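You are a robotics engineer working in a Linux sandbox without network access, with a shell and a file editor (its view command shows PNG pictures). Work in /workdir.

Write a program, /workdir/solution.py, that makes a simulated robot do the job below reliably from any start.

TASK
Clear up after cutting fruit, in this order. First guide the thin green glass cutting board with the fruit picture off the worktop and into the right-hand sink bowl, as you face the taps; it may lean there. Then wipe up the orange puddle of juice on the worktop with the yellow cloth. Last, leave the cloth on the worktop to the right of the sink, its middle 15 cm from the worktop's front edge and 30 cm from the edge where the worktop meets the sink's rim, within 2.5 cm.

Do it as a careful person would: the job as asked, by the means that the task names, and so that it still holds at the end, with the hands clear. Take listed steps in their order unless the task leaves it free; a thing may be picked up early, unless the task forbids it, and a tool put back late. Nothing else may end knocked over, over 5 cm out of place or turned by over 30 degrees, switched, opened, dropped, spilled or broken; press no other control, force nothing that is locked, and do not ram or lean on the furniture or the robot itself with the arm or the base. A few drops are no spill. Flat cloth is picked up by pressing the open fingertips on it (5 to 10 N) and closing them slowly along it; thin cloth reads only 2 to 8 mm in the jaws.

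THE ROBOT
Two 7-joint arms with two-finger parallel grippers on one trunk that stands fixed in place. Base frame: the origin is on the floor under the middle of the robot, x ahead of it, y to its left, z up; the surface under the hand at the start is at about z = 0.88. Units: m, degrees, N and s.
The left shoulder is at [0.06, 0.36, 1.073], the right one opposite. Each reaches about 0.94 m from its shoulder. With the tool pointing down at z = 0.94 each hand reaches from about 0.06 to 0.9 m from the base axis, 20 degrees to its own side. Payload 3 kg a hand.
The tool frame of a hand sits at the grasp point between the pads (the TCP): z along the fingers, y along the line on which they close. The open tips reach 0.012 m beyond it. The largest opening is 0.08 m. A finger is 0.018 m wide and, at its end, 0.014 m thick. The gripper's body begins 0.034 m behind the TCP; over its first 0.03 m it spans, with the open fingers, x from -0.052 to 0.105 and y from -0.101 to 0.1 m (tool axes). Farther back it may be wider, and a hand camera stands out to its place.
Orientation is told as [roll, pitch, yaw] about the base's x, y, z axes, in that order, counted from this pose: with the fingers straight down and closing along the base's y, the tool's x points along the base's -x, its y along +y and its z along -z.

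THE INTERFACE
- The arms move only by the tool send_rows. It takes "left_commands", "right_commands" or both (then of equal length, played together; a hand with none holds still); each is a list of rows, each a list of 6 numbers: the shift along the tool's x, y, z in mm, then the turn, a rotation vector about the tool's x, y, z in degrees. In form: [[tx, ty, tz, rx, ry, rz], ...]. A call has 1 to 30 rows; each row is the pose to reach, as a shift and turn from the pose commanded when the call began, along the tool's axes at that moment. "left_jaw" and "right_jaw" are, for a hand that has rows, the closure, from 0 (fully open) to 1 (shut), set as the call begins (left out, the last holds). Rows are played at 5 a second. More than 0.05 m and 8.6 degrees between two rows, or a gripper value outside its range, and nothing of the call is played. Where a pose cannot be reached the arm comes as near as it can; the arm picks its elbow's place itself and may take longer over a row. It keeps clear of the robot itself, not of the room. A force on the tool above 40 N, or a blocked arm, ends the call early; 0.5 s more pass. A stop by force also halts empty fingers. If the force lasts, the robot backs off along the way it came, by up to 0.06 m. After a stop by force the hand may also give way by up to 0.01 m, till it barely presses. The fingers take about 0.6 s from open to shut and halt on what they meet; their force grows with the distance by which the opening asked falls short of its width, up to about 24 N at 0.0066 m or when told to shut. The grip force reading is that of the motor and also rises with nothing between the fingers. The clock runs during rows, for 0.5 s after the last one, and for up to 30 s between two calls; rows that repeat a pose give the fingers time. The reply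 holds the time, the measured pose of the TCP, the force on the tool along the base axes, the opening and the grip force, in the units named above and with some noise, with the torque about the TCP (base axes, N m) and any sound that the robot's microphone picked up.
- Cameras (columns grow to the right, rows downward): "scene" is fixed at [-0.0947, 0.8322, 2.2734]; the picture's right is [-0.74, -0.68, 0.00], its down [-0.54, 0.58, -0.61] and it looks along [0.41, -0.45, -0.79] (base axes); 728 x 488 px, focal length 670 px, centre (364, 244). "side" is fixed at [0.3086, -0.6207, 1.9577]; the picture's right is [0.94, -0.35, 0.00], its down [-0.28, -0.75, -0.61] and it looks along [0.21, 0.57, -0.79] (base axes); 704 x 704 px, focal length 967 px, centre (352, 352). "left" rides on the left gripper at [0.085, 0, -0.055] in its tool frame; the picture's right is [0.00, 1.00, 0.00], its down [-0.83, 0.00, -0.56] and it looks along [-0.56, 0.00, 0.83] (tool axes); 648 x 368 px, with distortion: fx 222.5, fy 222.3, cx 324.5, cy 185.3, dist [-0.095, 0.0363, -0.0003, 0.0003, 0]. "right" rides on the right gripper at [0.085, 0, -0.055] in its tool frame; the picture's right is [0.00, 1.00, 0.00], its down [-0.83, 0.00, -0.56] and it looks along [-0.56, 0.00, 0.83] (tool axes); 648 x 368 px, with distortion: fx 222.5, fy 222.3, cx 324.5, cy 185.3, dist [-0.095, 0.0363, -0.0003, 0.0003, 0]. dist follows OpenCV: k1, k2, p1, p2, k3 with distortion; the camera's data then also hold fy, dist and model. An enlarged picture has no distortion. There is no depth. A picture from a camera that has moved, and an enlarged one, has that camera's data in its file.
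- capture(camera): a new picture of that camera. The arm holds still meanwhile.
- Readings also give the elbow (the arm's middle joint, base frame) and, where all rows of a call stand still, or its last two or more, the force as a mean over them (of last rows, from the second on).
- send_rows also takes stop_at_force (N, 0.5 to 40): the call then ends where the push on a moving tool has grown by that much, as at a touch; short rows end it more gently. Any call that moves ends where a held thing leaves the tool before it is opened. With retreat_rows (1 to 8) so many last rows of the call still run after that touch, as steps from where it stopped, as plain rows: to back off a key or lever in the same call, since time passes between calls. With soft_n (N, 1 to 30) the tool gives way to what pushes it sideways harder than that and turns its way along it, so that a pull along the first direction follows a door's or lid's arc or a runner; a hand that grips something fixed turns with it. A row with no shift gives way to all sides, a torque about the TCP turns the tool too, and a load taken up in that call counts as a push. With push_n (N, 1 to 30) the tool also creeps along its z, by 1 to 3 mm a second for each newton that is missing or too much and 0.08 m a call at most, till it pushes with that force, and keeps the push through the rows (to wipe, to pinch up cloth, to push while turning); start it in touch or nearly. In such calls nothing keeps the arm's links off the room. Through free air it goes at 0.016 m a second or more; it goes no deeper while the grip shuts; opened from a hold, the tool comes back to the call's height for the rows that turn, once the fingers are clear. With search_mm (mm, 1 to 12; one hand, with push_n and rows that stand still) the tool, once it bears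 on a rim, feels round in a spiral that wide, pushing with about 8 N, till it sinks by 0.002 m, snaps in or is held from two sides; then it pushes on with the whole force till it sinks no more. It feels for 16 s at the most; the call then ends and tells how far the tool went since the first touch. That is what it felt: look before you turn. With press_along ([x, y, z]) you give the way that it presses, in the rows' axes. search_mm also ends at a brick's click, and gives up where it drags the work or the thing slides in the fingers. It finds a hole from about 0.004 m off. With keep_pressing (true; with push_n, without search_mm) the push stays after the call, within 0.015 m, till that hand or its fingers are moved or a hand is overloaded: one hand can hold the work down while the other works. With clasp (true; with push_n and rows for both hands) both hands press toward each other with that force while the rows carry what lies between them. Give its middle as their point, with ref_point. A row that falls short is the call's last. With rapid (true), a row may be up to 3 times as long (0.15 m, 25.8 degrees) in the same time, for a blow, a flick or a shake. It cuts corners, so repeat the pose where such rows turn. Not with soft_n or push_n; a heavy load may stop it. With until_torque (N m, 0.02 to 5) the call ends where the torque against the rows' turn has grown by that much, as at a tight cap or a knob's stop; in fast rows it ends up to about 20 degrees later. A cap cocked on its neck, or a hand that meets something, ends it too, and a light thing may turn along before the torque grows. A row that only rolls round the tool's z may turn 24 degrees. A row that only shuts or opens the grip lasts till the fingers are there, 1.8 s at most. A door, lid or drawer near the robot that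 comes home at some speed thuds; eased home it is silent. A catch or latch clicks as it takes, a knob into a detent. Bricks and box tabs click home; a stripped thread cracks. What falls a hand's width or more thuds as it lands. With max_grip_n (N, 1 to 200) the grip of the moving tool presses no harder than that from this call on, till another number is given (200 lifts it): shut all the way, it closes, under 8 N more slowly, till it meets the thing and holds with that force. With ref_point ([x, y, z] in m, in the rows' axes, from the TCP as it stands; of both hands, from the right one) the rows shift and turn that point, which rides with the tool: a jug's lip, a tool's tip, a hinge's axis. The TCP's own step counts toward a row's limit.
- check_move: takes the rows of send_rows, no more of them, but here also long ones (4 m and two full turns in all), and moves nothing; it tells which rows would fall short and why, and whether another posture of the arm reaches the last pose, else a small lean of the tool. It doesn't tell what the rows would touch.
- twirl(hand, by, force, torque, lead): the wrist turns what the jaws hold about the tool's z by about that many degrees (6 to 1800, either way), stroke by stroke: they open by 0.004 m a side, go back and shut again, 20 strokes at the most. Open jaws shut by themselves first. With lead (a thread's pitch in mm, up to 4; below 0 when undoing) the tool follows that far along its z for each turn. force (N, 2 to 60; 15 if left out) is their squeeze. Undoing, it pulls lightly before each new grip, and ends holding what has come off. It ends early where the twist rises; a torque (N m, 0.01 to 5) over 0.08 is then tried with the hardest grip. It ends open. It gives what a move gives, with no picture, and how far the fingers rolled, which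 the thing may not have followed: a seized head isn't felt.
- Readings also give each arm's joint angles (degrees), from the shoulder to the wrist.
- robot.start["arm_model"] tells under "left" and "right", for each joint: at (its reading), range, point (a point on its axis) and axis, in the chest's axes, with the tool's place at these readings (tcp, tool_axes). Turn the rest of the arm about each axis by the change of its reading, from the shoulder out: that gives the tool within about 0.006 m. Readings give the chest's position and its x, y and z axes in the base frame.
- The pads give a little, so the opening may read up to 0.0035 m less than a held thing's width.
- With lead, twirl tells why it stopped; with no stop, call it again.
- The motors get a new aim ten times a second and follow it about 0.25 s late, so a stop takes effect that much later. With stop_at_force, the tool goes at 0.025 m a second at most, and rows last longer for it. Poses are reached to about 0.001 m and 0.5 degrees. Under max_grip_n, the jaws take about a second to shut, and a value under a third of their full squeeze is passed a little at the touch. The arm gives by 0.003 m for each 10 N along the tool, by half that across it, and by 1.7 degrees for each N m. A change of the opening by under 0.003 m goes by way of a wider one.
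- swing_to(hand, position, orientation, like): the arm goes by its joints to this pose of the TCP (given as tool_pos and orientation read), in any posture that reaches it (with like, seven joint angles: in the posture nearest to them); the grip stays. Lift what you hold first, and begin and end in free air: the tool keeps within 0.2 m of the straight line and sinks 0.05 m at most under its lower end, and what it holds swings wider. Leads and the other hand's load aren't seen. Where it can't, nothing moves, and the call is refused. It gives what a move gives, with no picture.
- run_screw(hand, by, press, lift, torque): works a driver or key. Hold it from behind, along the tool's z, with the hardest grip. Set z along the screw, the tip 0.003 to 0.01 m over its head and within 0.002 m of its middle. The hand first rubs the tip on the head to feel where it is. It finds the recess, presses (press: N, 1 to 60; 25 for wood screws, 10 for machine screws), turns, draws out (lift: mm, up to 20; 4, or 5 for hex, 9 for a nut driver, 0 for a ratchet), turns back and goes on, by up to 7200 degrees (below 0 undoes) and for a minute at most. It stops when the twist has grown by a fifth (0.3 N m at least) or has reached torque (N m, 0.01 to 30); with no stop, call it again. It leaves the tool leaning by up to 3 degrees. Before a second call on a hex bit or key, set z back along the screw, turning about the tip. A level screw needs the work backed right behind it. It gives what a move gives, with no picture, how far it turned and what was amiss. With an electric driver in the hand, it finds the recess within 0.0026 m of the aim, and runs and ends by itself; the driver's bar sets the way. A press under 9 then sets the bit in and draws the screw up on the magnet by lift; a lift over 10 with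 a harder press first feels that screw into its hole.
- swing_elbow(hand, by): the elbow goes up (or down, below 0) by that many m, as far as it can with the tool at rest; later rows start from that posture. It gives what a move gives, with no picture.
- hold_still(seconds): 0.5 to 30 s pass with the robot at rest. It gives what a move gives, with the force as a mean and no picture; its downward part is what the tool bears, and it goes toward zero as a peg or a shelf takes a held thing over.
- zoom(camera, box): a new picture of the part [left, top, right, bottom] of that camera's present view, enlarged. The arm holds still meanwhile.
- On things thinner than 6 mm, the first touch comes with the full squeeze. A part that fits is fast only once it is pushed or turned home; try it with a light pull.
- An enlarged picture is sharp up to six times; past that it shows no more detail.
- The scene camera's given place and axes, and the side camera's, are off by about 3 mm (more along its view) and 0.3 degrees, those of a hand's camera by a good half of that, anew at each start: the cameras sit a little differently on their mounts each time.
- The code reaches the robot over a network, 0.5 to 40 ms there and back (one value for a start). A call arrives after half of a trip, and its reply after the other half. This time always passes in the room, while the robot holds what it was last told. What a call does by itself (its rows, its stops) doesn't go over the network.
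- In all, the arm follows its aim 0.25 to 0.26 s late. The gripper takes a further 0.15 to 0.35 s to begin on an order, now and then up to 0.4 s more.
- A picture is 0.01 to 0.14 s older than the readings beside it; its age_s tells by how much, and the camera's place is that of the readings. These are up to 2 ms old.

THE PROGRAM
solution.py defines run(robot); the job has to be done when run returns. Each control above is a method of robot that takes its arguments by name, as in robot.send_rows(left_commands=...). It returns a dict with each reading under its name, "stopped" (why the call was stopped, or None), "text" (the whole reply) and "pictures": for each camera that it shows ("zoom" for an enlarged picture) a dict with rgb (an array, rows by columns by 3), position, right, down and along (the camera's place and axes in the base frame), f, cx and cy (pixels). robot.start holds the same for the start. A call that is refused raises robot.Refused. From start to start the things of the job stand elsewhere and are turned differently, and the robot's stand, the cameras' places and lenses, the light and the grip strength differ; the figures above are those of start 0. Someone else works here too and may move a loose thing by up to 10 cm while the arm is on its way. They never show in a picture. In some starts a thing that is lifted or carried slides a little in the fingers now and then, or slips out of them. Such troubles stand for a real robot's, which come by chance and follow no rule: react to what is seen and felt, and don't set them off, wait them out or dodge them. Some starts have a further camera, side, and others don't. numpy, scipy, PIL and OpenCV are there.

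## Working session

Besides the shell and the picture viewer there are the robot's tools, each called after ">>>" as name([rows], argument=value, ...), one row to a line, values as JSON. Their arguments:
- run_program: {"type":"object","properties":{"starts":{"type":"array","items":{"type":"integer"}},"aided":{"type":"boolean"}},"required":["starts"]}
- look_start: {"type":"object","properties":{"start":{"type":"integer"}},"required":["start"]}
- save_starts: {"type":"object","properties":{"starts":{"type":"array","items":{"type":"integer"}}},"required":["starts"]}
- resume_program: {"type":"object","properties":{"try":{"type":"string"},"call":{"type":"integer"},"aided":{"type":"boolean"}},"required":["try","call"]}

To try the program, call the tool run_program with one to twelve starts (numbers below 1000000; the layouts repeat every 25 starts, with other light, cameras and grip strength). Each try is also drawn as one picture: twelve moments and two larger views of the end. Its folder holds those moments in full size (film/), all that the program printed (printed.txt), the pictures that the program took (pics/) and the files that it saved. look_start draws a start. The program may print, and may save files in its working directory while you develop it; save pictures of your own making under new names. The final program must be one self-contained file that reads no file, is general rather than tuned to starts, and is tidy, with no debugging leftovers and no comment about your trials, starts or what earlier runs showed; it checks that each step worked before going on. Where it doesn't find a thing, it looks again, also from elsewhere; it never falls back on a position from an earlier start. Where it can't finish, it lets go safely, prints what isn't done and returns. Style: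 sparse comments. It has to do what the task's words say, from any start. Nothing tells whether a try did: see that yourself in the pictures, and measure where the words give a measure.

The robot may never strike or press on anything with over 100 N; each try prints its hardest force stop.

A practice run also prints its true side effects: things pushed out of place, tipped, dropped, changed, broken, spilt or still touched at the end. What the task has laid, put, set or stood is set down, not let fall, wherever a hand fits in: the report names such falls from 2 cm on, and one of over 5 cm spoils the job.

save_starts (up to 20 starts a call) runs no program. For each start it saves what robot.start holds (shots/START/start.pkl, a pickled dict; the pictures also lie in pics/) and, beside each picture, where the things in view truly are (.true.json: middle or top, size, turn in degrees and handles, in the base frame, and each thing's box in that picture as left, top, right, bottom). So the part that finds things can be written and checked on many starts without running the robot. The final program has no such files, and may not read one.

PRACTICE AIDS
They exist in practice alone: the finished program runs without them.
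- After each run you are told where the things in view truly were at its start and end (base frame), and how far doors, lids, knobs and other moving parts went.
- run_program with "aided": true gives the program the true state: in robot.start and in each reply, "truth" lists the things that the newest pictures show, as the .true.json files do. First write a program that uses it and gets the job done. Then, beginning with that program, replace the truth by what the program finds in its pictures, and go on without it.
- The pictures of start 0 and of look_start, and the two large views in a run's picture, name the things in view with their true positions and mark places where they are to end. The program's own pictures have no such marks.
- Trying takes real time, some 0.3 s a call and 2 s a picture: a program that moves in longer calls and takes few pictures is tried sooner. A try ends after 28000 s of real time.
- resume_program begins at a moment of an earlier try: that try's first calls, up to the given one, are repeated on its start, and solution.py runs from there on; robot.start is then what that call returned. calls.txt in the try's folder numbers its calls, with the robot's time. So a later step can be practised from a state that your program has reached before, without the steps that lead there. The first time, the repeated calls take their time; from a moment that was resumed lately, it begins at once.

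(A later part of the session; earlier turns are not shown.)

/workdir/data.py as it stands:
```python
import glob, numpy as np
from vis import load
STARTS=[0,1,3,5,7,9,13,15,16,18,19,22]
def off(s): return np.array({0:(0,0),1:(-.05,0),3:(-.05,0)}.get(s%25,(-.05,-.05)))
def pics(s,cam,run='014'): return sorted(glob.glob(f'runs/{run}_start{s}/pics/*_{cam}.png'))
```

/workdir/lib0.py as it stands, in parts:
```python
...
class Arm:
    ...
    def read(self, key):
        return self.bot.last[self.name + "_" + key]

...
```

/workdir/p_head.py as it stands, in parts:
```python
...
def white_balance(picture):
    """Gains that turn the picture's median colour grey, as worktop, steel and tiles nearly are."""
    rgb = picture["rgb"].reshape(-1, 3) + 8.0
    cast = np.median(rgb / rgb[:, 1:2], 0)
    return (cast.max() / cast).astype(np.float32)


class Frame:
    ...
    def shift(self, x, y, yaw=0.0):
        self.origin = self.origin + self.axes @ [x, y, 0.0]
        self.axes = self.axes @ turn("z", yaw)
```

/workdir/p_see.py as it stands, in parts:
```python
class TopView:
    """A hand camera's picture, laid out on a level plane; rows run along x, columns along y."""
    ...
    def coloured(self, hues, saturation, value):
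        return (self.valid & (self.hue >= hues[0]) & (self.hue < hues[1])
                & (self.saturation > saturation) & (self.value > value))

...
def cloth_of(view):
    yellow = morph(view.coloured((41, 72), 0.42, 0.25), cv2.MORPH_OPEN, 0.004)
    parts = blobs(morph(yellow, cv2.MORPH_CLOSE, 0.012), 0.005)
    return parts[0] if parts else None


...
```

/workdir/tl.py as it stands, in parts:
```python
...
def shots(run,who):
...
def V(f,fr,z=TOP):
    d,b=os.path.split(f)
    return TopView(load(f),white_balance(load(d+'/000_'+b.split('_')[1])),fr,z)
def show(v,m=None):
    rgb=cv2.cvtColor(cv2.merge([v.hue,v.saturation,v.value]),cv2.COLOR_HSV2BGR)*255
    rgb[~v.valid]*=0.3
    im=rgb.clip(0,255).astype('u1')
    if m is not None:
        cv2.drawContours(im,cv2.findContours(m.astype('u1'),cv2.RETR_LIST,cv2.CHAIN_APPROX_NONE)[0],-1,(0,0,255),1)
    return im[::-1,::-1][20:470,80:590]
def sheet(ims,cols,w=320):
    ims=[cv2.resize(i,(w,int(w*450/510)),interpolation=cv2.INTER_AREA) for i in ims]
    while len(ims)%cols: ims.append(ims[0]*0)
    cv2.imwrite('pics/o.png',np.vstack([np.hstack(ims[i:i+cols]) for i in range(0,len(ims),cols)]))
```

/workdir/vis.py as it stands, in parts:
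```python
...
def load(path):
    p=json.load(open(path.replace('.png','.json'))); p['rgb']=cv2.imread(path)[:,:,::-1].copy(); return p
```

>>> run_program(starts=[5,1,6,7])

```text
start 5: the program ran to its end; ended at 241 s after 143 calls; force stops 0; side effects: none; picture: runs/031_start5/film.png
truly, at the start (base frame, m): glass cutting board middle [0.565, -0.191, 0.882], turned -90.0 degrees; right sink bowl top [0.732, 0.346, 0.727], turned -90.0 degrees; dish cloth middle [0.513, 0.321, 0.882]; sink side worktop top [0.6, -0.17, 0.88], turned -90.0 degrees; teacup middle [0.775, -0.3, 0.939], turned -20.0 degrees; tap spout middle [0.868, 0.473, 1.149], turned to 0.0 degrees (shut 0.0, open -100.0); teacup middle [0.775, -0.405, 0.939], turned 25.0 degrees; tea bag middle [0.608, -0.485, 0.891]; saucer middle [0.608, -0.485, 0.89], turned -90.0 degrees; tap lever middle [0.876, 0.439, 0.995], turned to -0.0 degrees (shut 0.0, open 25.0); tap heat dial middle [0.894, 0.473, 0.976], turned to 0.0 degrees (shut -40.0, open 40.0); dish rack middle [0.858, -0.43, 0.946], turned -90.0 degrees; green bottle lid middle [0.745, 0.697, 0.996], turned -90.0 degrees; wire basket middle [0.982, 0.302, 1.345], turned -90.0 degrees; drip tray middle [0.858, -0.43, 0.886], turned -90.0 degrees; sponge middle [0.962, 0.194, 1.262]
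truly, at the end (base frame, m): glass cutting board middle [0.724, 0.339, 0.807], turned -5.0 degrees; right sink bowl top [0.732, 0.346, 0.727], turned -90.0 degrees; dish cloth middle [0.574, -0.181, 0.886]; sink side worktop top [0.6, -0.17, 0.88], turned -90.0 degrees; teacup middle [0.775, -0.3, 0.939], turned -20.0 degrees; tap spout middle [0.868, 0.473, 1.149], turned to 0.0 degrees (shut 0.0, open -100.0); teacup middle [0.775, -0.405, 0.939], turned 25.0 degrees; tap lever middle [0.876, 0.439, 0.995], turned to -0.0 degrees (shut 0.0, open 25.0); tea bag middle [0.608, -0.485, 0.891]; saucer middle [0.608, -0.485, 0.89], turned -90.0 degrees; tap heat dial middle [0.894, 0.473, 0.976], turned to 0.0 degrees (shut -40.0, open 40.0); right burner knob middle [0.333, 0.648, 0.9], turned to 0.0 degrees (shut 0.0, open 180.0); dish rack middle [0.858, -0.43, 0.946], turned -90.0 degrees; steel wool pad middle [0.937, -0.153, 0.893]; green bottle lid middle [0.745, 0.697, 0.996], turned -90.0 degrees
truly, parts that move: tap spout turns from 0 (shut) to -100 (open) degrees: 0 at the start, 0 to 0 on the way, 0 at the end; tap lever turns from 0 (shut) to 25 (open) degrees: -0 at the start, -0 to -0 on the way, -0 at the end; tap heat dial turns from -40 (shut) to 40 (open) degrees: 0 at the start, 0 to 0 on the way, 0 at the end; right burner knob turns from 0 (shut) to 180 (open) degrees: 0 at the start, 0 to 0 on the way, 0 at the end; filter tap handle turns from 0 (shut) to 90 (open) degrees: 0 at the start, 0 to 0 on the way, 0 at the end; pan cupboard door turns from 0 (shut) to 95 (open) degrees: 0 at the start, 0 to 0 on the way, 0 at the end; back burner knob turns from 0 (shut) to 180 (open) degrees: 0 at the start, 0 to 0 on the way, 0 at the end; sink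 cupboard door turns from 0 (shut) to 100 (open) degrees: 0 at the start, 0 to 0 on the way, 0 at the end
case 5
Done: the board is in the bowl, the juice is wiped up and the cloth lies at its place.

start 1: the program ran to its end; ended at 268 s after 167 calls; force stops 0; side effects: none; picture: runs/031_start1/film.png
truly, at the start (base frame, m): glass cutting board middle [0.565, -0.141, 0.882], turned -90.0 degrees; right sink bowl top [0.732, 0.396, 0.727], turned -90.0 degrees; dish cloth middle [0.513, 0.371, 0.882]; sink side worktop top [0.6, -0.12, 0.88], turned -90.0 degrees; teacup middle [0.775, -0.25, 0.939], turned -20.0 degrees; tap spout middle [0.868, 0.523, 1.149], turned to 0.0 degrees (shut 0.0, open -100.0); teacup middle [0.775, -0.355, 0.939], turned 25.0 degrees; tap lever middle [0.876, 0.489, 0.995], turned to -0.0 degrees (shut 0.0, open 25.0)
truly, at the end (base frame, m): glass cutting board middle [0.727, 0.388, 0.809], turned -3.0 degrees; right sink bowl top [0.732, 0.396, 0.727], turned -90.0 degrees; dish cloth middle [0.577, -0.13, 0.883]; sink side worktop top [0.6, -0.12, 0.88], turned -90.0 degrees; teacup middle [0.775, -0.25, 0.939], turned -20.0 degrees; tap spout middle [0.868, 0.523, 1.149], turned to 0.0 degrees (shut 0.0, open -100.0); teacup middle [0.775, -0.355, 0.939], turned 25.0 degrees; tap lever middle [0.876, 0.489, 0.995], turned to -0.0 degrees (shut 0.0, open 25.0); tea bag middle [0.608, -0.435, 0.891]; saucer middle [0.608, -0.435, 0.89], turned -90.0 degrees; tap heat dial middle [0.894, 0.523, 0.976], turned to 0.0 degrees (shut -40.0, open 40.0); dish rack middle [0.858, -0.38, 0.946], turned -90.0 degrees; steel wool pad middle [0.937, -0.103, 0.893]
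truly, parts that move: tap spout turns from 0 (shut) to -100 (open) degrees: 0 at the start, 0 to 0 on the way, 0 at the end; tap lever turns from 0 (shut) to 25 (open) degrees: -0 at the start, -0 to -0 on the way, -0 at the end; filter tap handle turns from 0 (shut) to 90 (open) degrees: 0 at the start, 0 to 0 on the way, 0 at the end; tap heat dial turns from -40 (shut) to 40 (open) degrees: 0 at the start, 0 to 0 on the way, 0 at the end; pan cupboard door turns from 0 (shut) to 95 (open) degrees: 0 at the start, 0 to 0 on the way, 0 at the end; right burner knob turns from 0 (shut) to 180 (open) degrees: 0 at the start, 0 to 0 on the way, 0 at the end; oven temperature dial turns from 0 (shut) to 260 (open) degrees: -0 at the start, -0 to -0 on the way, -0 at the end; sink cupboard door turns from 0 (shut) to 100 (open) degrees: 0 at the start, 0 to 0 on the way, 0 at the end
case 1
Done: the board is in the bowl, the juice is wiped up and the cloth lies at its place.

start 6: the program ran to its end; ended at 244 s after 162 calls; force stops 0; side effects: yellow cloth was laid on the spill, not wiped over it; picture: runs/031_start6/film.png
truly, at the start (base frame, m): glass cutting board middle [0.565, -0.191, 0.882], turned -90.0 degrees; right sink bowl top [0.732, 0.346, 0.727], turned -90.0 degrees; dish cloth middle [0.513, 0.321, 0.882]; sink side worktop top [0.6, -0.17, 0.88], turned -90.0 degrees; teacup middle [0.775, -0.3, 0.939], turned -20.0 degrees; tap lever middle [0.876, 0.439, 0.995], turned to -0.0 degrees (shut 0.0, open 25.0); tap spout middle [0.868, 0.473, 1.149], turned to 0.0 degrees (shut 0.0, open -100.0); teacup middle [0.775, -0.405, 0.939], turned 25.0 degrees; tap heat dial middle [0.894, 0.473, 0.976], turned to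 0.0 degrees (shut -40.0, open 40.0); tea bag middle [0.608, -0.485, 0.891]; saucer middle [0.608, -0.485, 0.89], turned -90.0 degrees; right burner knob middle [0.333, 0.648, 0.9], turned to 0.0 degrees (shut 0.0, open 180.0); green bottle lid middle [0.745, 0.697, 0.996], turned -90.0 degrees; filter tap handle middle [0.917, 0.091, 0.925], turned to 0.0 degrees (shut 0.0, open 90.0)
truly, at the end (base frame, m): glass cutting board middle [0.725, 0.339, 0.807], turned -3.0 degrees; dish cloth middle [0.464, 0.319, 0.882]; sink side worktop top [0.6, -0.17, 0.88], turned -90.0 degrees; tea bag middle [0.608, -0.485, 0.891]; saucer middle [0.608, -0.485, 0.89], turned -90.0 degrees; teaspoon middle [0.605, -0.595, 0.887], turned -18.0 degrees; mug middle [0.635, -0.695, 0.927], turned 170.0 degrees; teacup middle [0.775, -0.405, 0.939], turned 25.0 degrees; right burner knob middle [0.333, 0.648, 0.9], turned to 0.0 degrees (shut 0.0, open 180.0); teacup middle [0.775, -0.3, 0.939], turned -20.0 degrees; mug middle [0.665, -0.795, 0.927], turned -155.0 degrees; back burner knob middle [0.267, 0.648, 0.9], turned to 0.0 degrees (shut 0.0, open 180.0); tap lever middle [0.876, 0.439, 0.995], turned to -0.0 degrees (shut 0.0, open 25.0); oven temperature dial middle [0.235, 0.561, 0.766], turned to -0.0 degrees (shut 0.0, open 260.0)
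truly, parts that move: tap lever turns from 0 (shut) to 25 (open) degrees: -0 at the start, -0 to -0 on the way, -0 at the end; tap spout turns from 0 (shut) to -100 (open) degrees: 0 at the start, 0 to 0 on the way, 0 at the end; tap heat dial turns from -40 (shut) to 40 (open) degrees: 0 at the start, 0 to 0 on the way, 0 at the end; right burner knob turns from 0 (shut) to 180 (open) degrees: 0 at the start, 0 to 0 on the way, 0 at the end; filter tap handle turns from 0 (shut) to 90 (open) degrees: 0 at the start, 0 to 0 on the way, 0 at the end; pan cupboard door turns from 0 (shut) to 95 (open) degrees: 0 at the start, 0 to 0 on the way, 0 at the end; back burner knob turns from 0 (shut) to 180 (open) degrees: 0 at the start, 0 to 0 on the way, 0 at the end; oven temperature dial turns from 0 (shut) to 260 (open) degrees: -0 at the start, -0 to -0 on the way, -0 at the end
case 6
Stopped: the cloth could not be brought to the juice. Not done: wiping up the juice, laying the cloth at its place.

start 7: the program ran to its end; ended at 224 s after 136 calls; force stops 0; side effects: none; picture: runs/031_start7/film.png
truly, at the start (base frame, m): glass cutting board middle [0.565, -0.191, 0.882], turned -90.0 degrees; right sink bowl top [0.732, 0.346, 0.727], turned -90.0 degrees; dish cloth middle [0.513, 0.321, 0.882]; sink side worktop top [0.6, -0.17, 0.88], turned -90.0 degrees; teacup middle [0.775, -0.3, 0.939], turned -20.0 degrees; tap lever middle [0.876, 0.439, 0.995], turned to -0.0 degrees (shut 0.0, open 25.0); tap spout middle [0.868, 0.473, 1.149], turned to 0.0 degrees (shut 0.0, open -100.0); teacup middle [0.775, -0.405, 0.939], turned 25.0 degrees; tap heat dial middle [0.894, 0.473, 0.976], turned to 0.0 degrees (shut -40.0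, open 40.0); tea bag middle [0.608, -0.485, 0.891]; saucer middle [0.608, -0.485, 0.89], turned -90.0 degrees; right burner knob middle [0.333, 0.648, 0.9], turned to 0.0 degrees (shut 0.0, open 180.0)
truly, at the end (base frame, m): glass cutting board middle [0.727, 0.338, 0.809], turned -3.0 degrees; right sink bowl top [0.732, 0.346, 0.727], turned -90.0 degrees; dish cloth middle [0.576, -0.185, 0.885]; sink side worktop top [0.6, -0.17, 0.88], turned -90.0 degrees; teacup middle [0.775, -0.3, 0.939], turned -20.0 degrees; teacup middle [0.775, -0.405, 0.939], turned 25.0 degrees; tap spout middle [0.868, 0.473, 1.149], turned to 0.0 degrees (shut 0.0, open -100.0); tap lever middle [0.876, 0.439, 0.995], turned to -0.0 degrees (shut 0.0, open 25.0); tea bag middle [0.608, -0.485, 0.891]; saucer middle [0.608, -0.485, 0.89], turned -90.0 degrees; tap heat dial middle [0.894, 0.473, 0.976], turned to 0.0 degrees (shut -40.0, open 40.0); dish rack middle [0.858, -0.43, 0.946], turned -90.0 degrees; steel wool pad middle [0.937, -0.153, 0.893]; right burner knob middle [0.333, 0.648, 0.9], turned to 0.0 degrees (shut 0.0, open 180.0)
truly, parts that move: tap lever turns from 0 (shut) to 25 (open) degrees: -0 at the start, -0 to -0 on the way, -0 at the end; tap spout turns from 0 (shut) to -100 (open) degrees: 0 at the start, 0 to 0 on the way, 0 at the end; tap heat dial turns from -40 (shut) to 40 (open) degrees: 0 at the start, 0 to 0 on the way, 0 at the end; right burner knob turns from 0 (shut) to 180 (open) degrees: 0 at the start, 0 to 0 on the way, 0 at the end; filter tap handle turns from 0 (shut) to 90 (open) degrees: 0 at the start, 0 to 0 on the way, 0 at the end; pan cupboard door turns from 0 (shut) to 95 (open) degrees: 0 at the start, 0 to 0 on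 the way, 0 at the end; back burner knob turns from 0 (shut) to 180 (open) degrees: 0 at the start, 0 to 0 on the way, 0 at the end; oven temperature dial turns from 0 (shut) to 260 (open) degrees: -0 at the start, -0 to -0 on the way, -0 at the end
case 7
Done: the board is in the bowl, the juice is wiped up and the cloth lies at its place.
```

```bash
cd /workdir; sed -n '/=== STAGED/,$p' runs/031_start6/trace.txt | grep "find_\|unmoved\|slide\|_side\|stay<press\|short" | grep -v "go<press\|rise<\|feel<" | cut -c1-190
```

```text
31 37 l go<park<_side [0.0897, 0.22, 1.1597] [-0.3, 18.2, -0.1] [-0.4, -0.2, 0.7] [-0.01, -0.03, 0.01] 0.0799 0.0 
35 44 r stay<press<_side [0.0906, -0.309, 0.8961] [0.0, 0.0, 70.1] [-2.2, -1.2, 10.3] [0.02, 0.25, 0.05] 0.0799 0.1 
36 46 r _side<<lambda><h [0.0913, -0.3531, 0.8964] [0.0, -0.4, 69.8] [0.4, 5.3, 9.1] [0.15, 0.39, -0.22] 0.0799 0.2 
     board_unmoved False 
     find_board ([0.0714, -0.3549], -0.9, np.float64(0.343), np.float64(0.248)) {'board': (array([0.8 , 1.  , 1.  , 0.99]), np.float64(0.983))}
54 82 r stay<press<pull_board [0.1034, -0.3512, 0.8962] [-0.0, -0.2, -0.6] [-1.7, -0.7, 10.8] [-0.03, 0.09, 0.0] 0.0799 0.2 
     board_unmoved True 
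56 84 r slide<pull_board<put_board_in_sink [0.0991, -0.3125, 0.8963] [-0.0, -0.4, -0.5] [-1.6, -6.3, 9.6] [-0.01, 0.11, 0.0] 0.0795 0.0 
     find_board ([0.0675, -0.3179], -0.8, np.float64(0.344), np.float64(0.248)) {'board': (array([0.79, 1.  , 0.99, 1.01]), np.float64(0.985))}
     find_cloth ([0.0418, 0.2057], 1.4, 0.282, 0.087) 
     board_unmoved True 
     board_unmoved True 
     find_juice (2003, [0.091, -0.106], [0.157, -0.016]) 
     find_cloth ([0.0419, 0.2188], 1.3, 0.281, 0.086) 
117 188 l stay<press<hold_cloth [0.0454, 0.1465, 0.8942] [0.0, -0.2, 1.3] [-1.6, 1.7, 6.5] [0.02, 0.0, 0.0] 0.08 0.2 
     cloth_unmoved False {'held': np.float64(0.5665873959571938)}
     find_cloth ([0.0433, 0.2475], 1.7, 0.282, 0.084) 
125 198 l stay<press<hold_cloth [0.0464, 0.175, 0.8944] [-0.1, -0.1, 1.4] [-1.0, -0.2, 6.3] [0.09, 0.01, 0.04] 0.0801 0.1 
     cloth_unmoved False {'held': np.float64(0.3798555533866875)}
     find_cloth ([0.0437, 0.2791], 1.2, 0.176, 0.083) 
133 208 l stay<press<hold_cloth [0.0456, 0.2591, 0.8945] [0.0, -0.2, 1.2] [-1.6, 1.8, 9.6] [0.04, 0.0, 0.01] 0.08 0.0 
     cloth_unmoved False {'held': np.float64(0.45053041783935915)}
     find_cloth ([0.0429, 0.2371], 1.7, 0.28, 0.085) 
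141 217 l stay<press<hold_cloth [0.0451, 0.1645, 0.8943] [0.1, -0.1, 1.8] [-1.4, 0.1, 6.7] [-0.03, 0.03, -0.02] 0.08 0.1 
     cloth_unmoved False {'held': np.float64(0.4189134808853119)}
     find_cloth ([0.041, 0.2162], 1.7, 0.283, 0.086) 
149 227 l stay<press<hold_cloth [0.0426, 0.1415, 0.8944] [-0.0, -0.3, 1.6] [0.9, 2.1, 6.6] [0.06, -0.03, 0.01] 0.08 0.2 
     cloth_unmoved False {'held': np.float64(0.5730478589420654)}
     find_cloth ([0.0388, 0.2439], 2.3, 0.27, 0.086) 
157 237 l stay<press<hold_cloth [0.0426, 0.1775, 0.8942] [0.1, -0.2, 2.1] [-1.0, 0.9, 6.7] [-0.07, 0.02, 0.04] 0.08 0.1 
     cloth_unmoved False {'held': np.float64(0.42595944967414917)}
```

View /workdir/runs/031_start6/film.png

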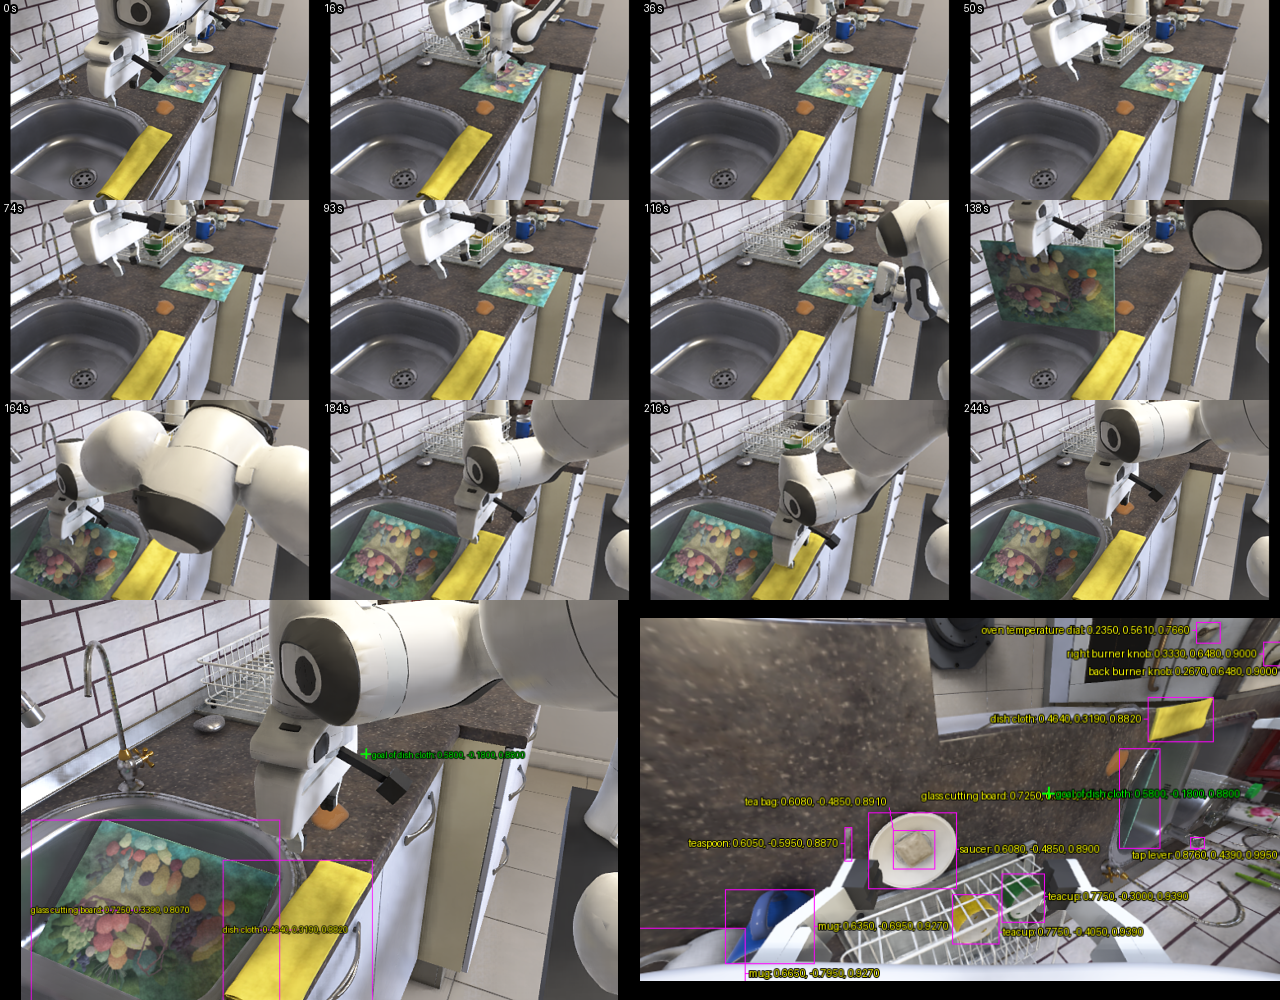

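```bash
cd /workdir; cat > t16.py <<'E'
exec(open('tl.py').read())
fr,o=shots('runs/031_start6','locate_cloth|hold_cloth')
ims=[]
for n,w,f in o[:1]+o[4:11]:
    v=V(f,fr,.883); m=cloth_of(v); ims.append(show(v,m))
    box=(abs(v.x-.035)<.03)&(abs(v.y-.2)<.12)&v.valid
    print(n,w[:20],np.round(white_balance(load(os.path.dirname(f)+'/000_left.png')),2),'hue',np.percentile(v.hue[box],[2,25,50,75,98]).round(),'sat',np.percentile(v.saturation[box],[2,25,50,75,98]).round(2),'val',np.percentile(v.value[box],[2,50,98]).round(2))
sheet(ims,4,380)
E
python3 t16.py
```

```text
21 look_at<search<locat [1.   1.02 1.03] hue [21. 29. 32. 56. 61.] sat [0.06 0.15 0.19 0.49 0.63] val [0.32 0.51 1.  ]
113 look_at<search<locat [1.   1.02 1.03] hue [57. 60. 60. 60. 60.] sat [0.35 0.41 0.46 0.52 0.61] val [1. 1. 1.]
118 hold_cloth<move_clot [1.   1.02 1.03] hue [52. 53. 53. 53. 54.] sat [0.6  0.62 0.63 0.64 0.66] val [0.7  0.84 0.99]
121 look_at<search<locat [1.   1.02 1.03] hue [60. 60. 60. 60. 61.] sat [0.3  0.36 0.41 0.48 0.57] val [1. 1. 1.]
126 hold_cloth<move_clot [1.   1.02 1.03] hue [52. 53. 53. 53. 60.] sat [0.5  0.62 0.63 0.64 0.66] val [0.72 0.89 1.  ]
129 look_at<search<locat [1.   1.02 1.03] hue [60. 60. 60. 60. 61.] sat [0.28 0.34 0.39 0.45 0.54] val [1. 1. 1.]
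134 hold_cloth<move_clot [1.   1.02 1.03] hue [52. 53. 53. 60. 60.] sat [0.42 0.57 0.62 0.63 0.65] val [0.8  0.94 1.  ]
137 look_at<search<locat [1.   1.02 1.03] hue [60. 60. 60. 60. 61.] sat [0.31 0.37 0.42 0.47 0.55] val [1. 1. 1.]
```

View /workdir/pics/o.png

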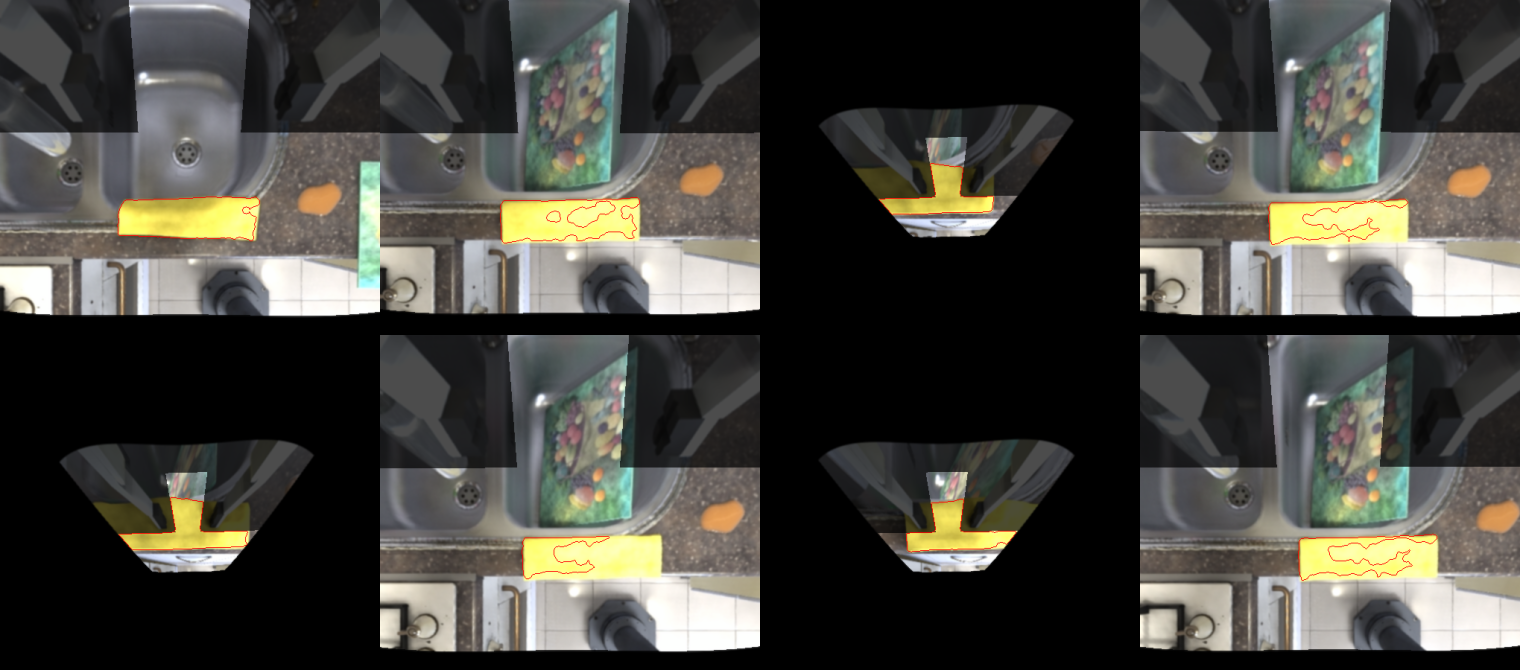

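>>> save_starts(starts=[200,201,202,203,204,205,206,207,208,209,210,211,212,213,214,215,216,217,218,219])

```text
shots/200: start.pkl, pics/000_scene.true.json, pics/000_right.true.json, pics/000_left.true.json, pics/000_side.true.json
shots/201: start.pkl, pics/000_scene.true.json, pics/000_right.true.json, pics/000_left.true.json, pics/000_side.true.json
shots/202: start.pkl, pics/000_scene.true.json, pics/000_right.true.json, pics/000_left.true.json, pics/000_side.true.json
shots/203: start.pkl, pics/000_scene.true.json, pics/000_right.true.json, pics/000_left.true.json, pics/000_side.true.json
shots/204: start.pkl, pics/000_scene.true.json, pics/000_right.true.json, pics/000_left.true.json, pics/000_side.true.json
shots/205: start.pkl, pics/000_scene.true.json, pics/000_right.true.json, pics/000_left.true.json, pics/000_side.true.json
shots/206: start.pkl, pics/000_scene.true.json, pics/000_right.true.json, pics/000_left.true.json, pics/000_side.true.json
shots/207: start.pkl, pics/000_scene.true.json, pics/000_right.true.json, pics/000_left.true.json, pics/000_side.true.json
shots/208: start.pkl, pics/000_scene.true.json, pics/000_right.true.json, pics/000_left.true.json, pics/000_side.true.json
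shots/209: start.pkl, pics/000_scene.true.json, pics/000_right.true.json, pics/000_left.true.json, pics/000_side.true.json
shots/210: start.pkl, pics/000_scene.true.json, pics/000_right.true.json, pics/000_left.true.json, pics/000_side.true.json
shots/211: start.pkl, pics/000_scene.true.json, pics/000_right.true.json, pics/000_left.true.json, pics/000_side.true.json
shots/212: start.pkl, pics/000_scene.true.json, pics/000_right.true.json, pics/000_left.true.json, pics/000_side.true.json
shots/213: start.pkl, pics/000_scene.true.json, pics/000_right.true.json, pics/000_left.true.json, pics/000_side.true.json
shots/214: start.pkl, pics/000_scene.true.json, pics/000_right.true.json, pics/000_left.true.json, pics/000_side.true.json
shots/215: start.pkl, pics/000_scene.true.json, pics/000_right.true.json, pics/000_left.true.json, pics/000_side.true.json
shots/216: start.pkl, pics/000_scene.true.json, pics/000_right.true.json, pics/000_left.true.json, pics/000_side.true.json
shots/217: start.pkl, pics/000_scene.true.json, pics/000_right.true.json, pics/000_left.true.json, pics/000_side.true.json
shots/218: start.pkl, pics/000_scene.true.json, pics/000_right.true.json, pics/000_left.true.json, pics/000_side.true.json
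shots/219: start.pkl, pics/000_scene.true.json, pics/000_right.true.json, pics/000_left.true.json, pics/000_side.true.json
```

>>> save_starts(starts=[220,221,222,223,224,225,226,227,228,229,230,231,232,233,234,235,236,237,238,239])

```text
shots/220: start.pkl, pics/000_scene.true.json, pics/000_right.true.json, pics/000_left.true.json, pics/000_side.true.json
shots/221: start.pkl, pics/000_scene.true.json, pics/000_right.true.json, pics/000_left.true.json, pics/000_side.true.json
shots/222: start.pkl, pics/000_scene.true.json, pics/000_right.true.json, pics/000_left.true.json, pics/000_side.true.json
shots/223: start.pkl, pics/000_scene.true.json, pics/000_right.true.json, pics/000_left.true.json, pics/000_side.true.json
shots/224: start.pkl, pics/000_scene.true.json, pics/000_right.true.json, pics/000_left.true.json, pics/000_side.true.json
shots/225: start.pkl, pics/000_scene.true.json, pics/000_right.true.json, pics/000_left.true.json, pics/000_side.true.json
shots/226: start.pkl, pics/000_scene.true.json, pics/000_right.true.json, pics/000_left.true.json, pics/000_side.true.json
shots/227: start.pkl, pics/000_scene.true.json, pics/000_right.true.json, pics/000_left.true.json, pics/000_side.true.json
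shots/228: start.pkl, pics/000_scene.true.json, pics/000_right.true.json, pics/000_left.true.json, pics/000_side.true.json
shots/229: start.pkl, pics/000_scene.true.json, pics/000_right.true.json, pics/000_left.true.json, pics/000_side.true.json
shots/230: start.pkl, pics/000_scene.true.json, pics/000_right.true.json, pics/000_left.true.json, pics/000_side.true.json
shots/231: start.pkl, pics/000_scene.true.json, pics/000_right.true.json, pics/000_left.true.json, pics/000_side.true.json
shots/232: start.pkl, pics/000_scene.true.json, pics/000_right.true.json, pics/000_left.true.json, pics/000_side.true.json
shots/233: start.pkl, pics/000_scene.true.json, pics/000_right.true.json, pics/000_left.true.json, pics/000_side.true.json
shots/234: start.pkl, pics/000_scene.true.json, pics/000_right.true.json, pics/000_left.true.json, pics/000_side.true.json
shots/235: start.pkl, pics/000_scene.true.json, pics/000_right.true.json, pics/000_left.true.json, pics/000_side.true.json
shots/236: start.pkl, pics/000_scene.true.json, pics/000_right.true.json, pics/000_left.true.json, pics/000_side.true.json
shots/237: start.pkl, pics/000_scene.true.json, pics/000_right.true.json, pics/000_left.true.json, pics/000_side.true.json
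shots/238: start.pkl, pics/000_scene.true.json, pics/000_right.true.json, pics/000_left.true.json, pics/000_side.true.json
shots/239: start.pkl, pics/000_scene.true.json, pics/000_right.true.json, pics/000_left.true.json, pics/000_side.true.json
```

>>> save_starts(starts=[240,241,242,243,244,245,246,247,248,249,250,251,252,253,254,255,256,257,258,259])

```text
shots/240: start.pkl, pics/000_scene.true.json, pics/000_right.true.json, pics/000_left.true.json, pics/000_side.true.json
shots/241: start.pkl, pics/000_scene.true.json, pics/000_right.true.json, pics/000_left.true.json, pics/000_side.true.json
shots/242: start.pkl, pics/000_scene.true.json, pics/000_right.true.json, pics/000_left.true.json, pics/000_side.true.json
shots/243: start.pkl, pics/000_scene.true.json, pics/000_right.true.json, pics/000_left.true.json, pics/000_side.true.json
shots/244: start.pkl, pics/000_scene.true.json, pics/000_right.true.json, pics/000_left.true.json, pics/000_side.true.json
shots/245: start.pkl, pics/000_scene.true.json, pics/000_right.true.json, pics/000_left.true.json, pics/000_side.true.json
shots/246: start.pkl, pics/000_scene.true.json, pics/000_right.true.json, pics/000_left.true.json, pics/000_side.true.json
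shots/247: start.pkl, pics/000_scene.true.json, pics/000_right.true.json, pics/000_left.true.json, pics/000_side.true.json
shots/248: start.pkl, pics/000_scene.true.json, pics/000_right.true.json, pics/000_left.true.json, pics/000_side.true.json
shots/249: start.pkl, pics/000_scene.true.json, pics/000_right.true.json, pics/000_left.true.json, pics/000_side.true.json
shots/250: start.pkl, pics/000_scene.true.json, pics/000_right.true.json, pics/000_left.true.json, pics/000_side.true.json
shots/251: start.pkl, pics/000_scene.true.json, pics/000_right.true.json, pics/000_left.true.json, pics/000_side.true.json
shots/252: start.pkl, pics/000_scene.true.json, pics/000_right.true.json, pics/000_left.true.json, pics/000_side.true.json
shots/253: start.pkl, pics/000_scene.true.json, pics/000_right.true.json, pics/000_left.true.json, pics/000_side.true.json
shots/254: start.pkl, pics/000_scene.true.json, pics/000_right.true.json, pics/000_left.true.json, pics/000_side.true.json
shots/255: start.pkl, pics/000_scene.true.json, pics/000_right.true.json, pics/000_left.true.json, pics/000_side.true.json
shots/256: start.pkl, pics/000_scene.true.json, pics/000_right.true.json, pics/000_left.true.json, pics/000_side.true.json
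shots/257: start.pkl, pics/000_scene.true.json, pics/000_right.true.json, pics/000_left.true.json, pics/000_side.true.json
shots/258: start.pkl, pics/000_scene.true.json, pics/000_right.true.json, pics/000_left.true.json, pics/000_side.true.json
shots/259: start.pkl, pics/000_scene.true.json, pics/000_right.true.json, pics/000_left.true.json, pics/000_side.true.json
```

>>> save_starts(starts=[260,261,262,263,264,265,266,267,268,269,270,271,272,273,274,275,276,277,278,279])

```text
shots/260: start.pkl, pics/000_scene.true.json, pics/000_right.true.json, pics/000_left.true.json, pics/000_side.true.json
shots/261: start.pkl, pics/000_scene.true.json, pics/000_right.true.json, pics/000_left.true.json, pics/000_side.true.json
shots/262: start.pkl, pics/000_scene.true.json, pics/000_right.true.json, pics/000_left.true.json, pics/000_side.true.json
shots/263: start.pkl, pics/000_scene.true.json, pics/000_right.true.json, pics/000_left.true.json, pics/000_side.true.json
shots/264: start.pkl, pics/000_scene.true.json, pics/000_right.true.json, pics/000_left.true.json, pics/000_side.true.json
shots/265: start.pkl, pics/000_scene.true.json, pics/000_right.true.json, pics/000_left.true.json, pics/000_side.true.json
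shots/266: start.pkl, pics/000_scene.true.json, pics/000_right.true.json, pics/000_left.true.json, pics/000_side.true.json
shots/267: start.pkl, pics/000_scene.true.json, pics/000_right.true.json, pics/000_left.true.json, pics/000_side.true.json
shots/268: start.pkl, pics/000_scene.true.json, pics/000_right.true.json, pics/000_left.true.json, pics/000_side.true.json
shots/269: start.pkl, pics/000_scene.true.json, pics/000_right.true.json, pics/000_left.true.json, pics/000_side.true.json
shots/270: start.pkl, pics/000_scene.true.json, pics/000_right.true.json, pics/000_left.true.json, pics/000_side.true.json
shots/271: start.pkl, pics/000_scene.true.json, pics/000_right.true.json, pics/000_left.true.json, pics/000_side.true.json
shots/272: start.pkl, pics/000_scene.true.json, pics/000_right.true.json, pics/000_left.true.json, pics/000_side.true.json
shots/273: start.pkl, pics/000_scene.true.json, pics/000_right.true.json, pics/000_left.true.json, pics/000_side.true.json
shots/274: start.pkl, pics/000_scene.true.json, pics/000_right.true.json, pics/000_left.true.json, pics/000_side.true.json
shots/275: start.pkl, pics/000_scene.true.json, pics/000_right.true.json, pics/000_left.true.json, pics/000_side.true.json
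shots/276: start.pkl, pics/000_scene.true.json, pics/000_right.true.json, pics/000_left.true.json, pics/000_side.true.json
shots/277: start.pkl, pics/000_scene.true.json, pics/000_right.true.json, pics/000_left.true.json, pics/000_side.true.json
shots/278: start.pkl, pics/000_scene.true.json, pics/000_right.true.json, pics/000_left.true.json, pics/000_side.true.json
shots/279: start.pkl, pics/000_scene.true.json, pics/000_right.true.json, pics/000_left.true.json, pics/000_side.true.json
```

>>> save_starts(starts=[280,281,282,283,284,285,286,287,288,289,290,291,292,293,294,295,296,297,298,299])

```text
shots/280: start.pkl, pics/000_scene.true.json, pics/000_right.true.json, pics/000_left.true.json, pics/000_side.true.json
shots/281: start.pkl, pics/000_scene.true.json, pics/000_right.true.json, pics/000_left.true.json, pics/000_side.true.json
shots/282: start.pkl, pics/000_scene.true.json, pics/000_right.true.json, pics/000_left.true.json, pics/000_side.true.json
shots/283: start.pkl, pics/000_scene.true.json, pics/000_right.true.json, pics/000_left.true.json, pics/000_side.true.json
shots/284: start.pkl, pics/000_scene.true.json, pics/000_right.true.json, pics/000_left.true.json, pics/000_side.true.json
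shots/285: start.pkl, pics/000_scene.true.json, pics/000_right.true.json, pics/000_left.true.json, pics/000_side.true.json
shots/286: start.pkl, pics/000_scene.true.json, pics/000_right.true.json, pics/000_left.true.json, pics/000_side.true.json
shots/287: start.pkl, pics/000_scene.true.json, pics/000_right.true.json, pics/000_left.true.json, pics/000_side.true.json
shots/288: start.pkl, pics/000_scene.true.json, pics/000_right.true.json, pics/000_left.true.json, pics/000_side.true.json
shots/289: start.pkl, pics/000_scene.true.json, pics/000_right.true.json, pics/000_left.true.json, pics/000_side.true.json
shots/290: start.pkl, pics/000_scene.true.json, pics/000_right.true.json, pics/000_left.true.json, pics/000_side.true.json
shots/291: start.pkl, pics/000_scene.true.json, pics/000_right.true.json, pics/000_left.true.json, pics/000_side.true.json
shots/292: start.pkl, pics/000_scene.true.json, pics/000_right.true.json, pics/000_left.true.json, pics/000_side.true.json
shots/293: start.pkl, pics/000_scene.true.json, pics/000_right.true.json, pics/000_left.true.json, pics/000_side.true.json
shots/294: start.pkl, pics/000_scene.true.json, pics/000_right.true.json, pics/000_left.true.json, pics/000_side.true.json
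shots/295: start.pkl, pics/000_scene.true.json, pics/000_right.true.json, pics/000_left.true.json, pics/000_side.true.json
shots/296: start.pkl, pics/000_scene.true.json, pics/000_right.true.json, pics/000_left.true.json, pics/000_side.true.json
shots/297: start.pkl, pics/000_scene.true.json, pics/000_right.true.json, pics/000_left.true.json, pics/000_side.true.json
shots/298: start.pkl, pics/000_scene.true.json, pics/000_right.true.json, pics/000_left.true.json, pics/000_side.true.json
shots/299: start.pkl, pics/000_scene.true.json, pics/000_right.true.json, pics/000_left.true.json, pics/000_side.true.json
```

```bash
cd /workdir; cat > t17.py <<'E'
exec(open('tl.py').read())
import pickle
def one(s):
    st=pickle.load(open(f'shots/{s}/start.pkl','rb'))
    fr=Frame(); fr.shift(*(off(s)+[.48,.17])); r={'s':s}
    for cam in ('left','right'):
        p=st['pictures'][cam]; b=white_balance(p); v=TopView(p,b,fr,.882); c=cam[0]
        r[c+'wb']=np.log(b[0]/b[2]); r[c+'wbg']=np.log(b[1]**2/b[0]/b[2])/2
        def stat(name,box):
            box=box&v.valid
            if box.sum()<150: return
            r[c+name+'h']=np.median(v.hue[box]); r[c+name+'s']=np.percentile(v.saturation[box],10); r[c+name+'v']=np.median(v.value[box])
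        stat('cl',(abs(v.x-.075)<.02)&(abs(v.y-.2)<.11))
        stat('ju',(abs(v.x-.121)<.012)&(abs(v.y+.062)<.02))
        stat('bo',(abs(v.x-.235)<.012)&(abs(v.y+.2)<.04))
        stat('wt',(abs(v.x-.22)<.03)&(abs(v.y+.06)<.04))
    return r
from multiprocessing import Pool
if __name__=='__main__':
    S=sorted(int(d) for d in os.listdir('shots'))
    with Pool(6) as p: R=p.map(one,S)
    pickle.dump(R,open('light.pkl','wb'))
    for k in sorted({k for r in R for k in r}-{'s'}):
        a=sorted((r[k],r['s']) for r in R if k in r)
        print(k,len(a),' '.join('%.2f@%d'%x for x in a[:4]),'| %.2f |'%a[len(a)//2][0],' '.join('%.2f@%d'%x for x in a[-4:]), '| s6: %.2f'%[r for r in R if r['s']==6][0].get(k,np.nan))
E
python3 t17.py
```

```text
lboh 137 149.71@210 150.32@279 152.35@68 152.99@252 | 158.88 | 162.33@3 162.68@19 162.84@267 162.99@221 | s6: 156.05
lbos 137 0.24@6 0.24@262 0.24@240 0.24@222 | 0.27 | 0.29@69 0.29@291 0.30@299 0.30@20 | s6: 0.24
lbov 137 0.39@267 0.52@55 0.52@20 0.53@216 | 0.66 | 0.80@262 0.80@219 0.81@265 0.87@6 | s6: 0.87
lclh 145 52.94@203 53.15@219 53.18@266 53.19@292 | 54.32 | 58.13@255 59.11@256 60.00@288 60.01@240 | s6: 57.73
lcls 145 0.45@288 0.50@240 0.50@286 0.50@269 | 0.60 | 0.62@278 0.62@201 0.62@253 0.63@284 | s6: 0.51
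lclv 145 0.50@267 0.67@261 0.67@200 0.68@20 | 0.85 | 1.00@240 1.00@239 1.00@256 1.00@288 | s6: 1.00
ljuh 145 28.13@278 28.30@15 28.47@9 28.47@213 | 29.43 | 30.35@222 30.38@223 30.55@294 30.72@269 | s6: 30.06
ljus 145 0.53@264 0.54@62 0.54@261 0.55@226 | 0.60 | 0.63@284 0.63@22 0.63@55 0.64@244 | s6: 0.59
ljuv 145 0.39@267 0.53@55 0.54@200 0.54@202 | 0.66 | 0.82@222 0.83@256 0.84@243 0.89@6 | s6: 0.89
lwb 145 -0.13@52 -0.12@226 -0.11@244 -0.11@248 | 0.03 | 0.12@11 0.13@293 0.22@290 0.26@299 | s6: -0.03
lwbg 145 -0.00@14 -0.00@22 -0.00@290 0.00@6 | 0.02 | 0.04@1 0.04@289 0.05@206 0.05@24 | s6: 0.00
lwth 145 12.97@240 12.97@288 14.11@216 14.18@266 | 18.85 | 334.03@297 334.55@278 335.88@15 336.51@271 | s6: 16.38
lwts 145 0.03@264 0.03@261 0.03@8 0.03@200 | 0.05 | 0.09@294 0.10@244 0.10@292 0.11@57 | s6: 0.07
lwtv 145 0.18@267 0.22@55 0.23@246 0.24@20 | 0.30 | 0.39@222 0.39@219 0.40@262 0.42@6 | s6: 0.42
rboh 144 154.01@210 154.13@244 155.36@71 155.64@266 | 159.42 | 163.82@2 164.16@282 164.51@242 164.85@234 | s6: 161.53
rbos 144 0.27@250 0.27@298 0.27@240 0.28@233 | 0.30 | 0.32@56 0.32@1 0.32@13 0.33@3 | s6: 0.28
rbov 144 0.44@216 0.45@53 0.47@290 0.47@252 | 0.58 | 0.73@205 0.74@202 0.75@228 0.78@250 | s6: 0.58
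rclh 49 52.71@292 53.03@17 53.08@223 53.12@226 | 53.77 | 54.81@12 54.99@214 55.03@250 59.02@205 | s6: 53.72
rcls 49 0.54@205 0.57@250 0.58@54 0.58@214 | 0.61 | 0.62@17 0.62@261 0.62@226 0.62@281 | s6: 0.61
rclv 49 0.67@231 0.68@216 0.68@23 0.69@227 | 0.80 | 0.98@12 0.99@54 0.99@250 1.00@205 | s6: 0.76
rjuh 142 27.79@284 27.99@252 28.04@290 28.04@253 | 28.78 | 29.58@286 29.62@229 29.65@262 29.87@12 | s6: 28.91
rjus 142 0.55@242 0.56@224 0.57@250 0.57@58 | 0.60 | 0.64@283 0.64@295 0.64@209 0.64@71 | s6: 0.59
rjuv 142 0.44@53 0.49@57 0.50@1 0.51@290 | 0.62 | 0.77@298 0.78@250 0.78@254 0.79@228 | s6: 0.62
rwb 145 -0.12@225 -0.11@253 -0.10@200 -0.09@276 | 0.02 | 0.13@70 0.15@221 0.17@255 0.17@67 | s6: -0.01
rwbg 145 -0.02@23 -0.01@284 -0.01@255 -0.01@6 | 0.01 | 0.04@250 0.04@200 0.04@8 0.05@286 | s6: -0.01
rwth 143 12.59@260 12.72@5 12.91@233 13.00@222 | 17.44 | 23.54@23 23.98@16 24.73@21 25.05@244 | s6: 13.94
rwts 143 0.06@224 0.06@242 0.06@205 0.06@282 | 0.10 | 0.13@232 0.13@276 0.14@245 0.14@244 | s6: 0.07
rwtv 143 0.19@53 0.20@290 0.20@1 0.20@239 | 0.26 | 0.32@202 0.33@205 0.35@228 0.35@298 | s6: 0.27
```

```bash
cd /workdir; cat > t18.py <<'E'
exec(open('tl.py').read())
def one(run):
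    fr,o=shots(run,'locate_|board_in_bowl|unmoved|hold_cloth|pull_board|grip_board'); out=[]
    for n,w,f in o:
        p=load(f); med=np.median(p['rgb'].max(2))/255
        v=V(f,fr,.883); wt=(abs(v.x-.3)<.08)&(abs(v.y+.1)<.08)&v.valid
        pale=v.coloured((45,72),0.0,0.85)&((v.x<-.03)|(v.y>.42))
        out.append((re.sub('look_at<(search<)?','',w).split('<')[0],med,np.median(v.value[v.valid]),np.median(v.value[wt]) if wt.sum()>300 else np.nan,np.percentile(v.saturation[pale],99.5) if pale.sum()>50 else 0))
    return out
from multiprocessing import Pool
if __name__=='__main__':
    runs=sorted(glob.glob('runs/01[789]*')+glob.glob('runs/024*')+glob.glob('runs/031*'))
    with Pool(6) as p: R=sum(p.map(one,runs),[])
    for k in sorted({r[0] for r in R}):
        a=np.array([r[1:] for r in R if r[0]==k]); print(k,len(a),*[np.nanpercentile(c,[0,50,100]).round(2) for c in a.T], np.nanpercentile(a[:,2]/a[:,0],[0,50,100]).round(2))
E
python3 t18.py 2>&1 | grep -v Warn
```

```text
board_in_bowl 41 [0.22 0.34 0.46] [0.21 0.33 0.45] [0.18 0.29 0.42] [0.   0.   0.22] [0.76 0.86 0.91]
grip_board 74 [0.31 0.39 0.51] [0.32 0.47 0.62] [0.22 0.29 0.36] [0.   0.   0.19] [0.67 0.72 0.77]
hold_cloth 170 [0.24 0.48 0.82] [0.24 0.48 0.85] [0.3  0.37 0.47] [0. 0. 0.] [1.05 1.17 1.3 ]
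locate_board 101 [0.31 0.37 0.54] [0.3  0.37 0.55] [0.21 0.27 0.44] [0.   0.   0.17] [0.59 0.7  1.28]
locate_cloth 278 [0.22 0.37 0.56] [0.2  0.34 0.52] [0.16 0.27 0.41] [0.   0.   0.19] [0.62 0.76 0.9 ]
locate_juice 109 [0.22 0.35 0.47] [0.2  0.32 0.45] [0.16 0.26 0.37] [0.   0.   0.05] [0.66 0.73 0.91]
pull_board 50 [0.28 0.42 0.55] [0.27 0.39 0.53] [0.16 0.26 0.54] [0.   0.07 0.13] [0.55 0.6  1.27]
```

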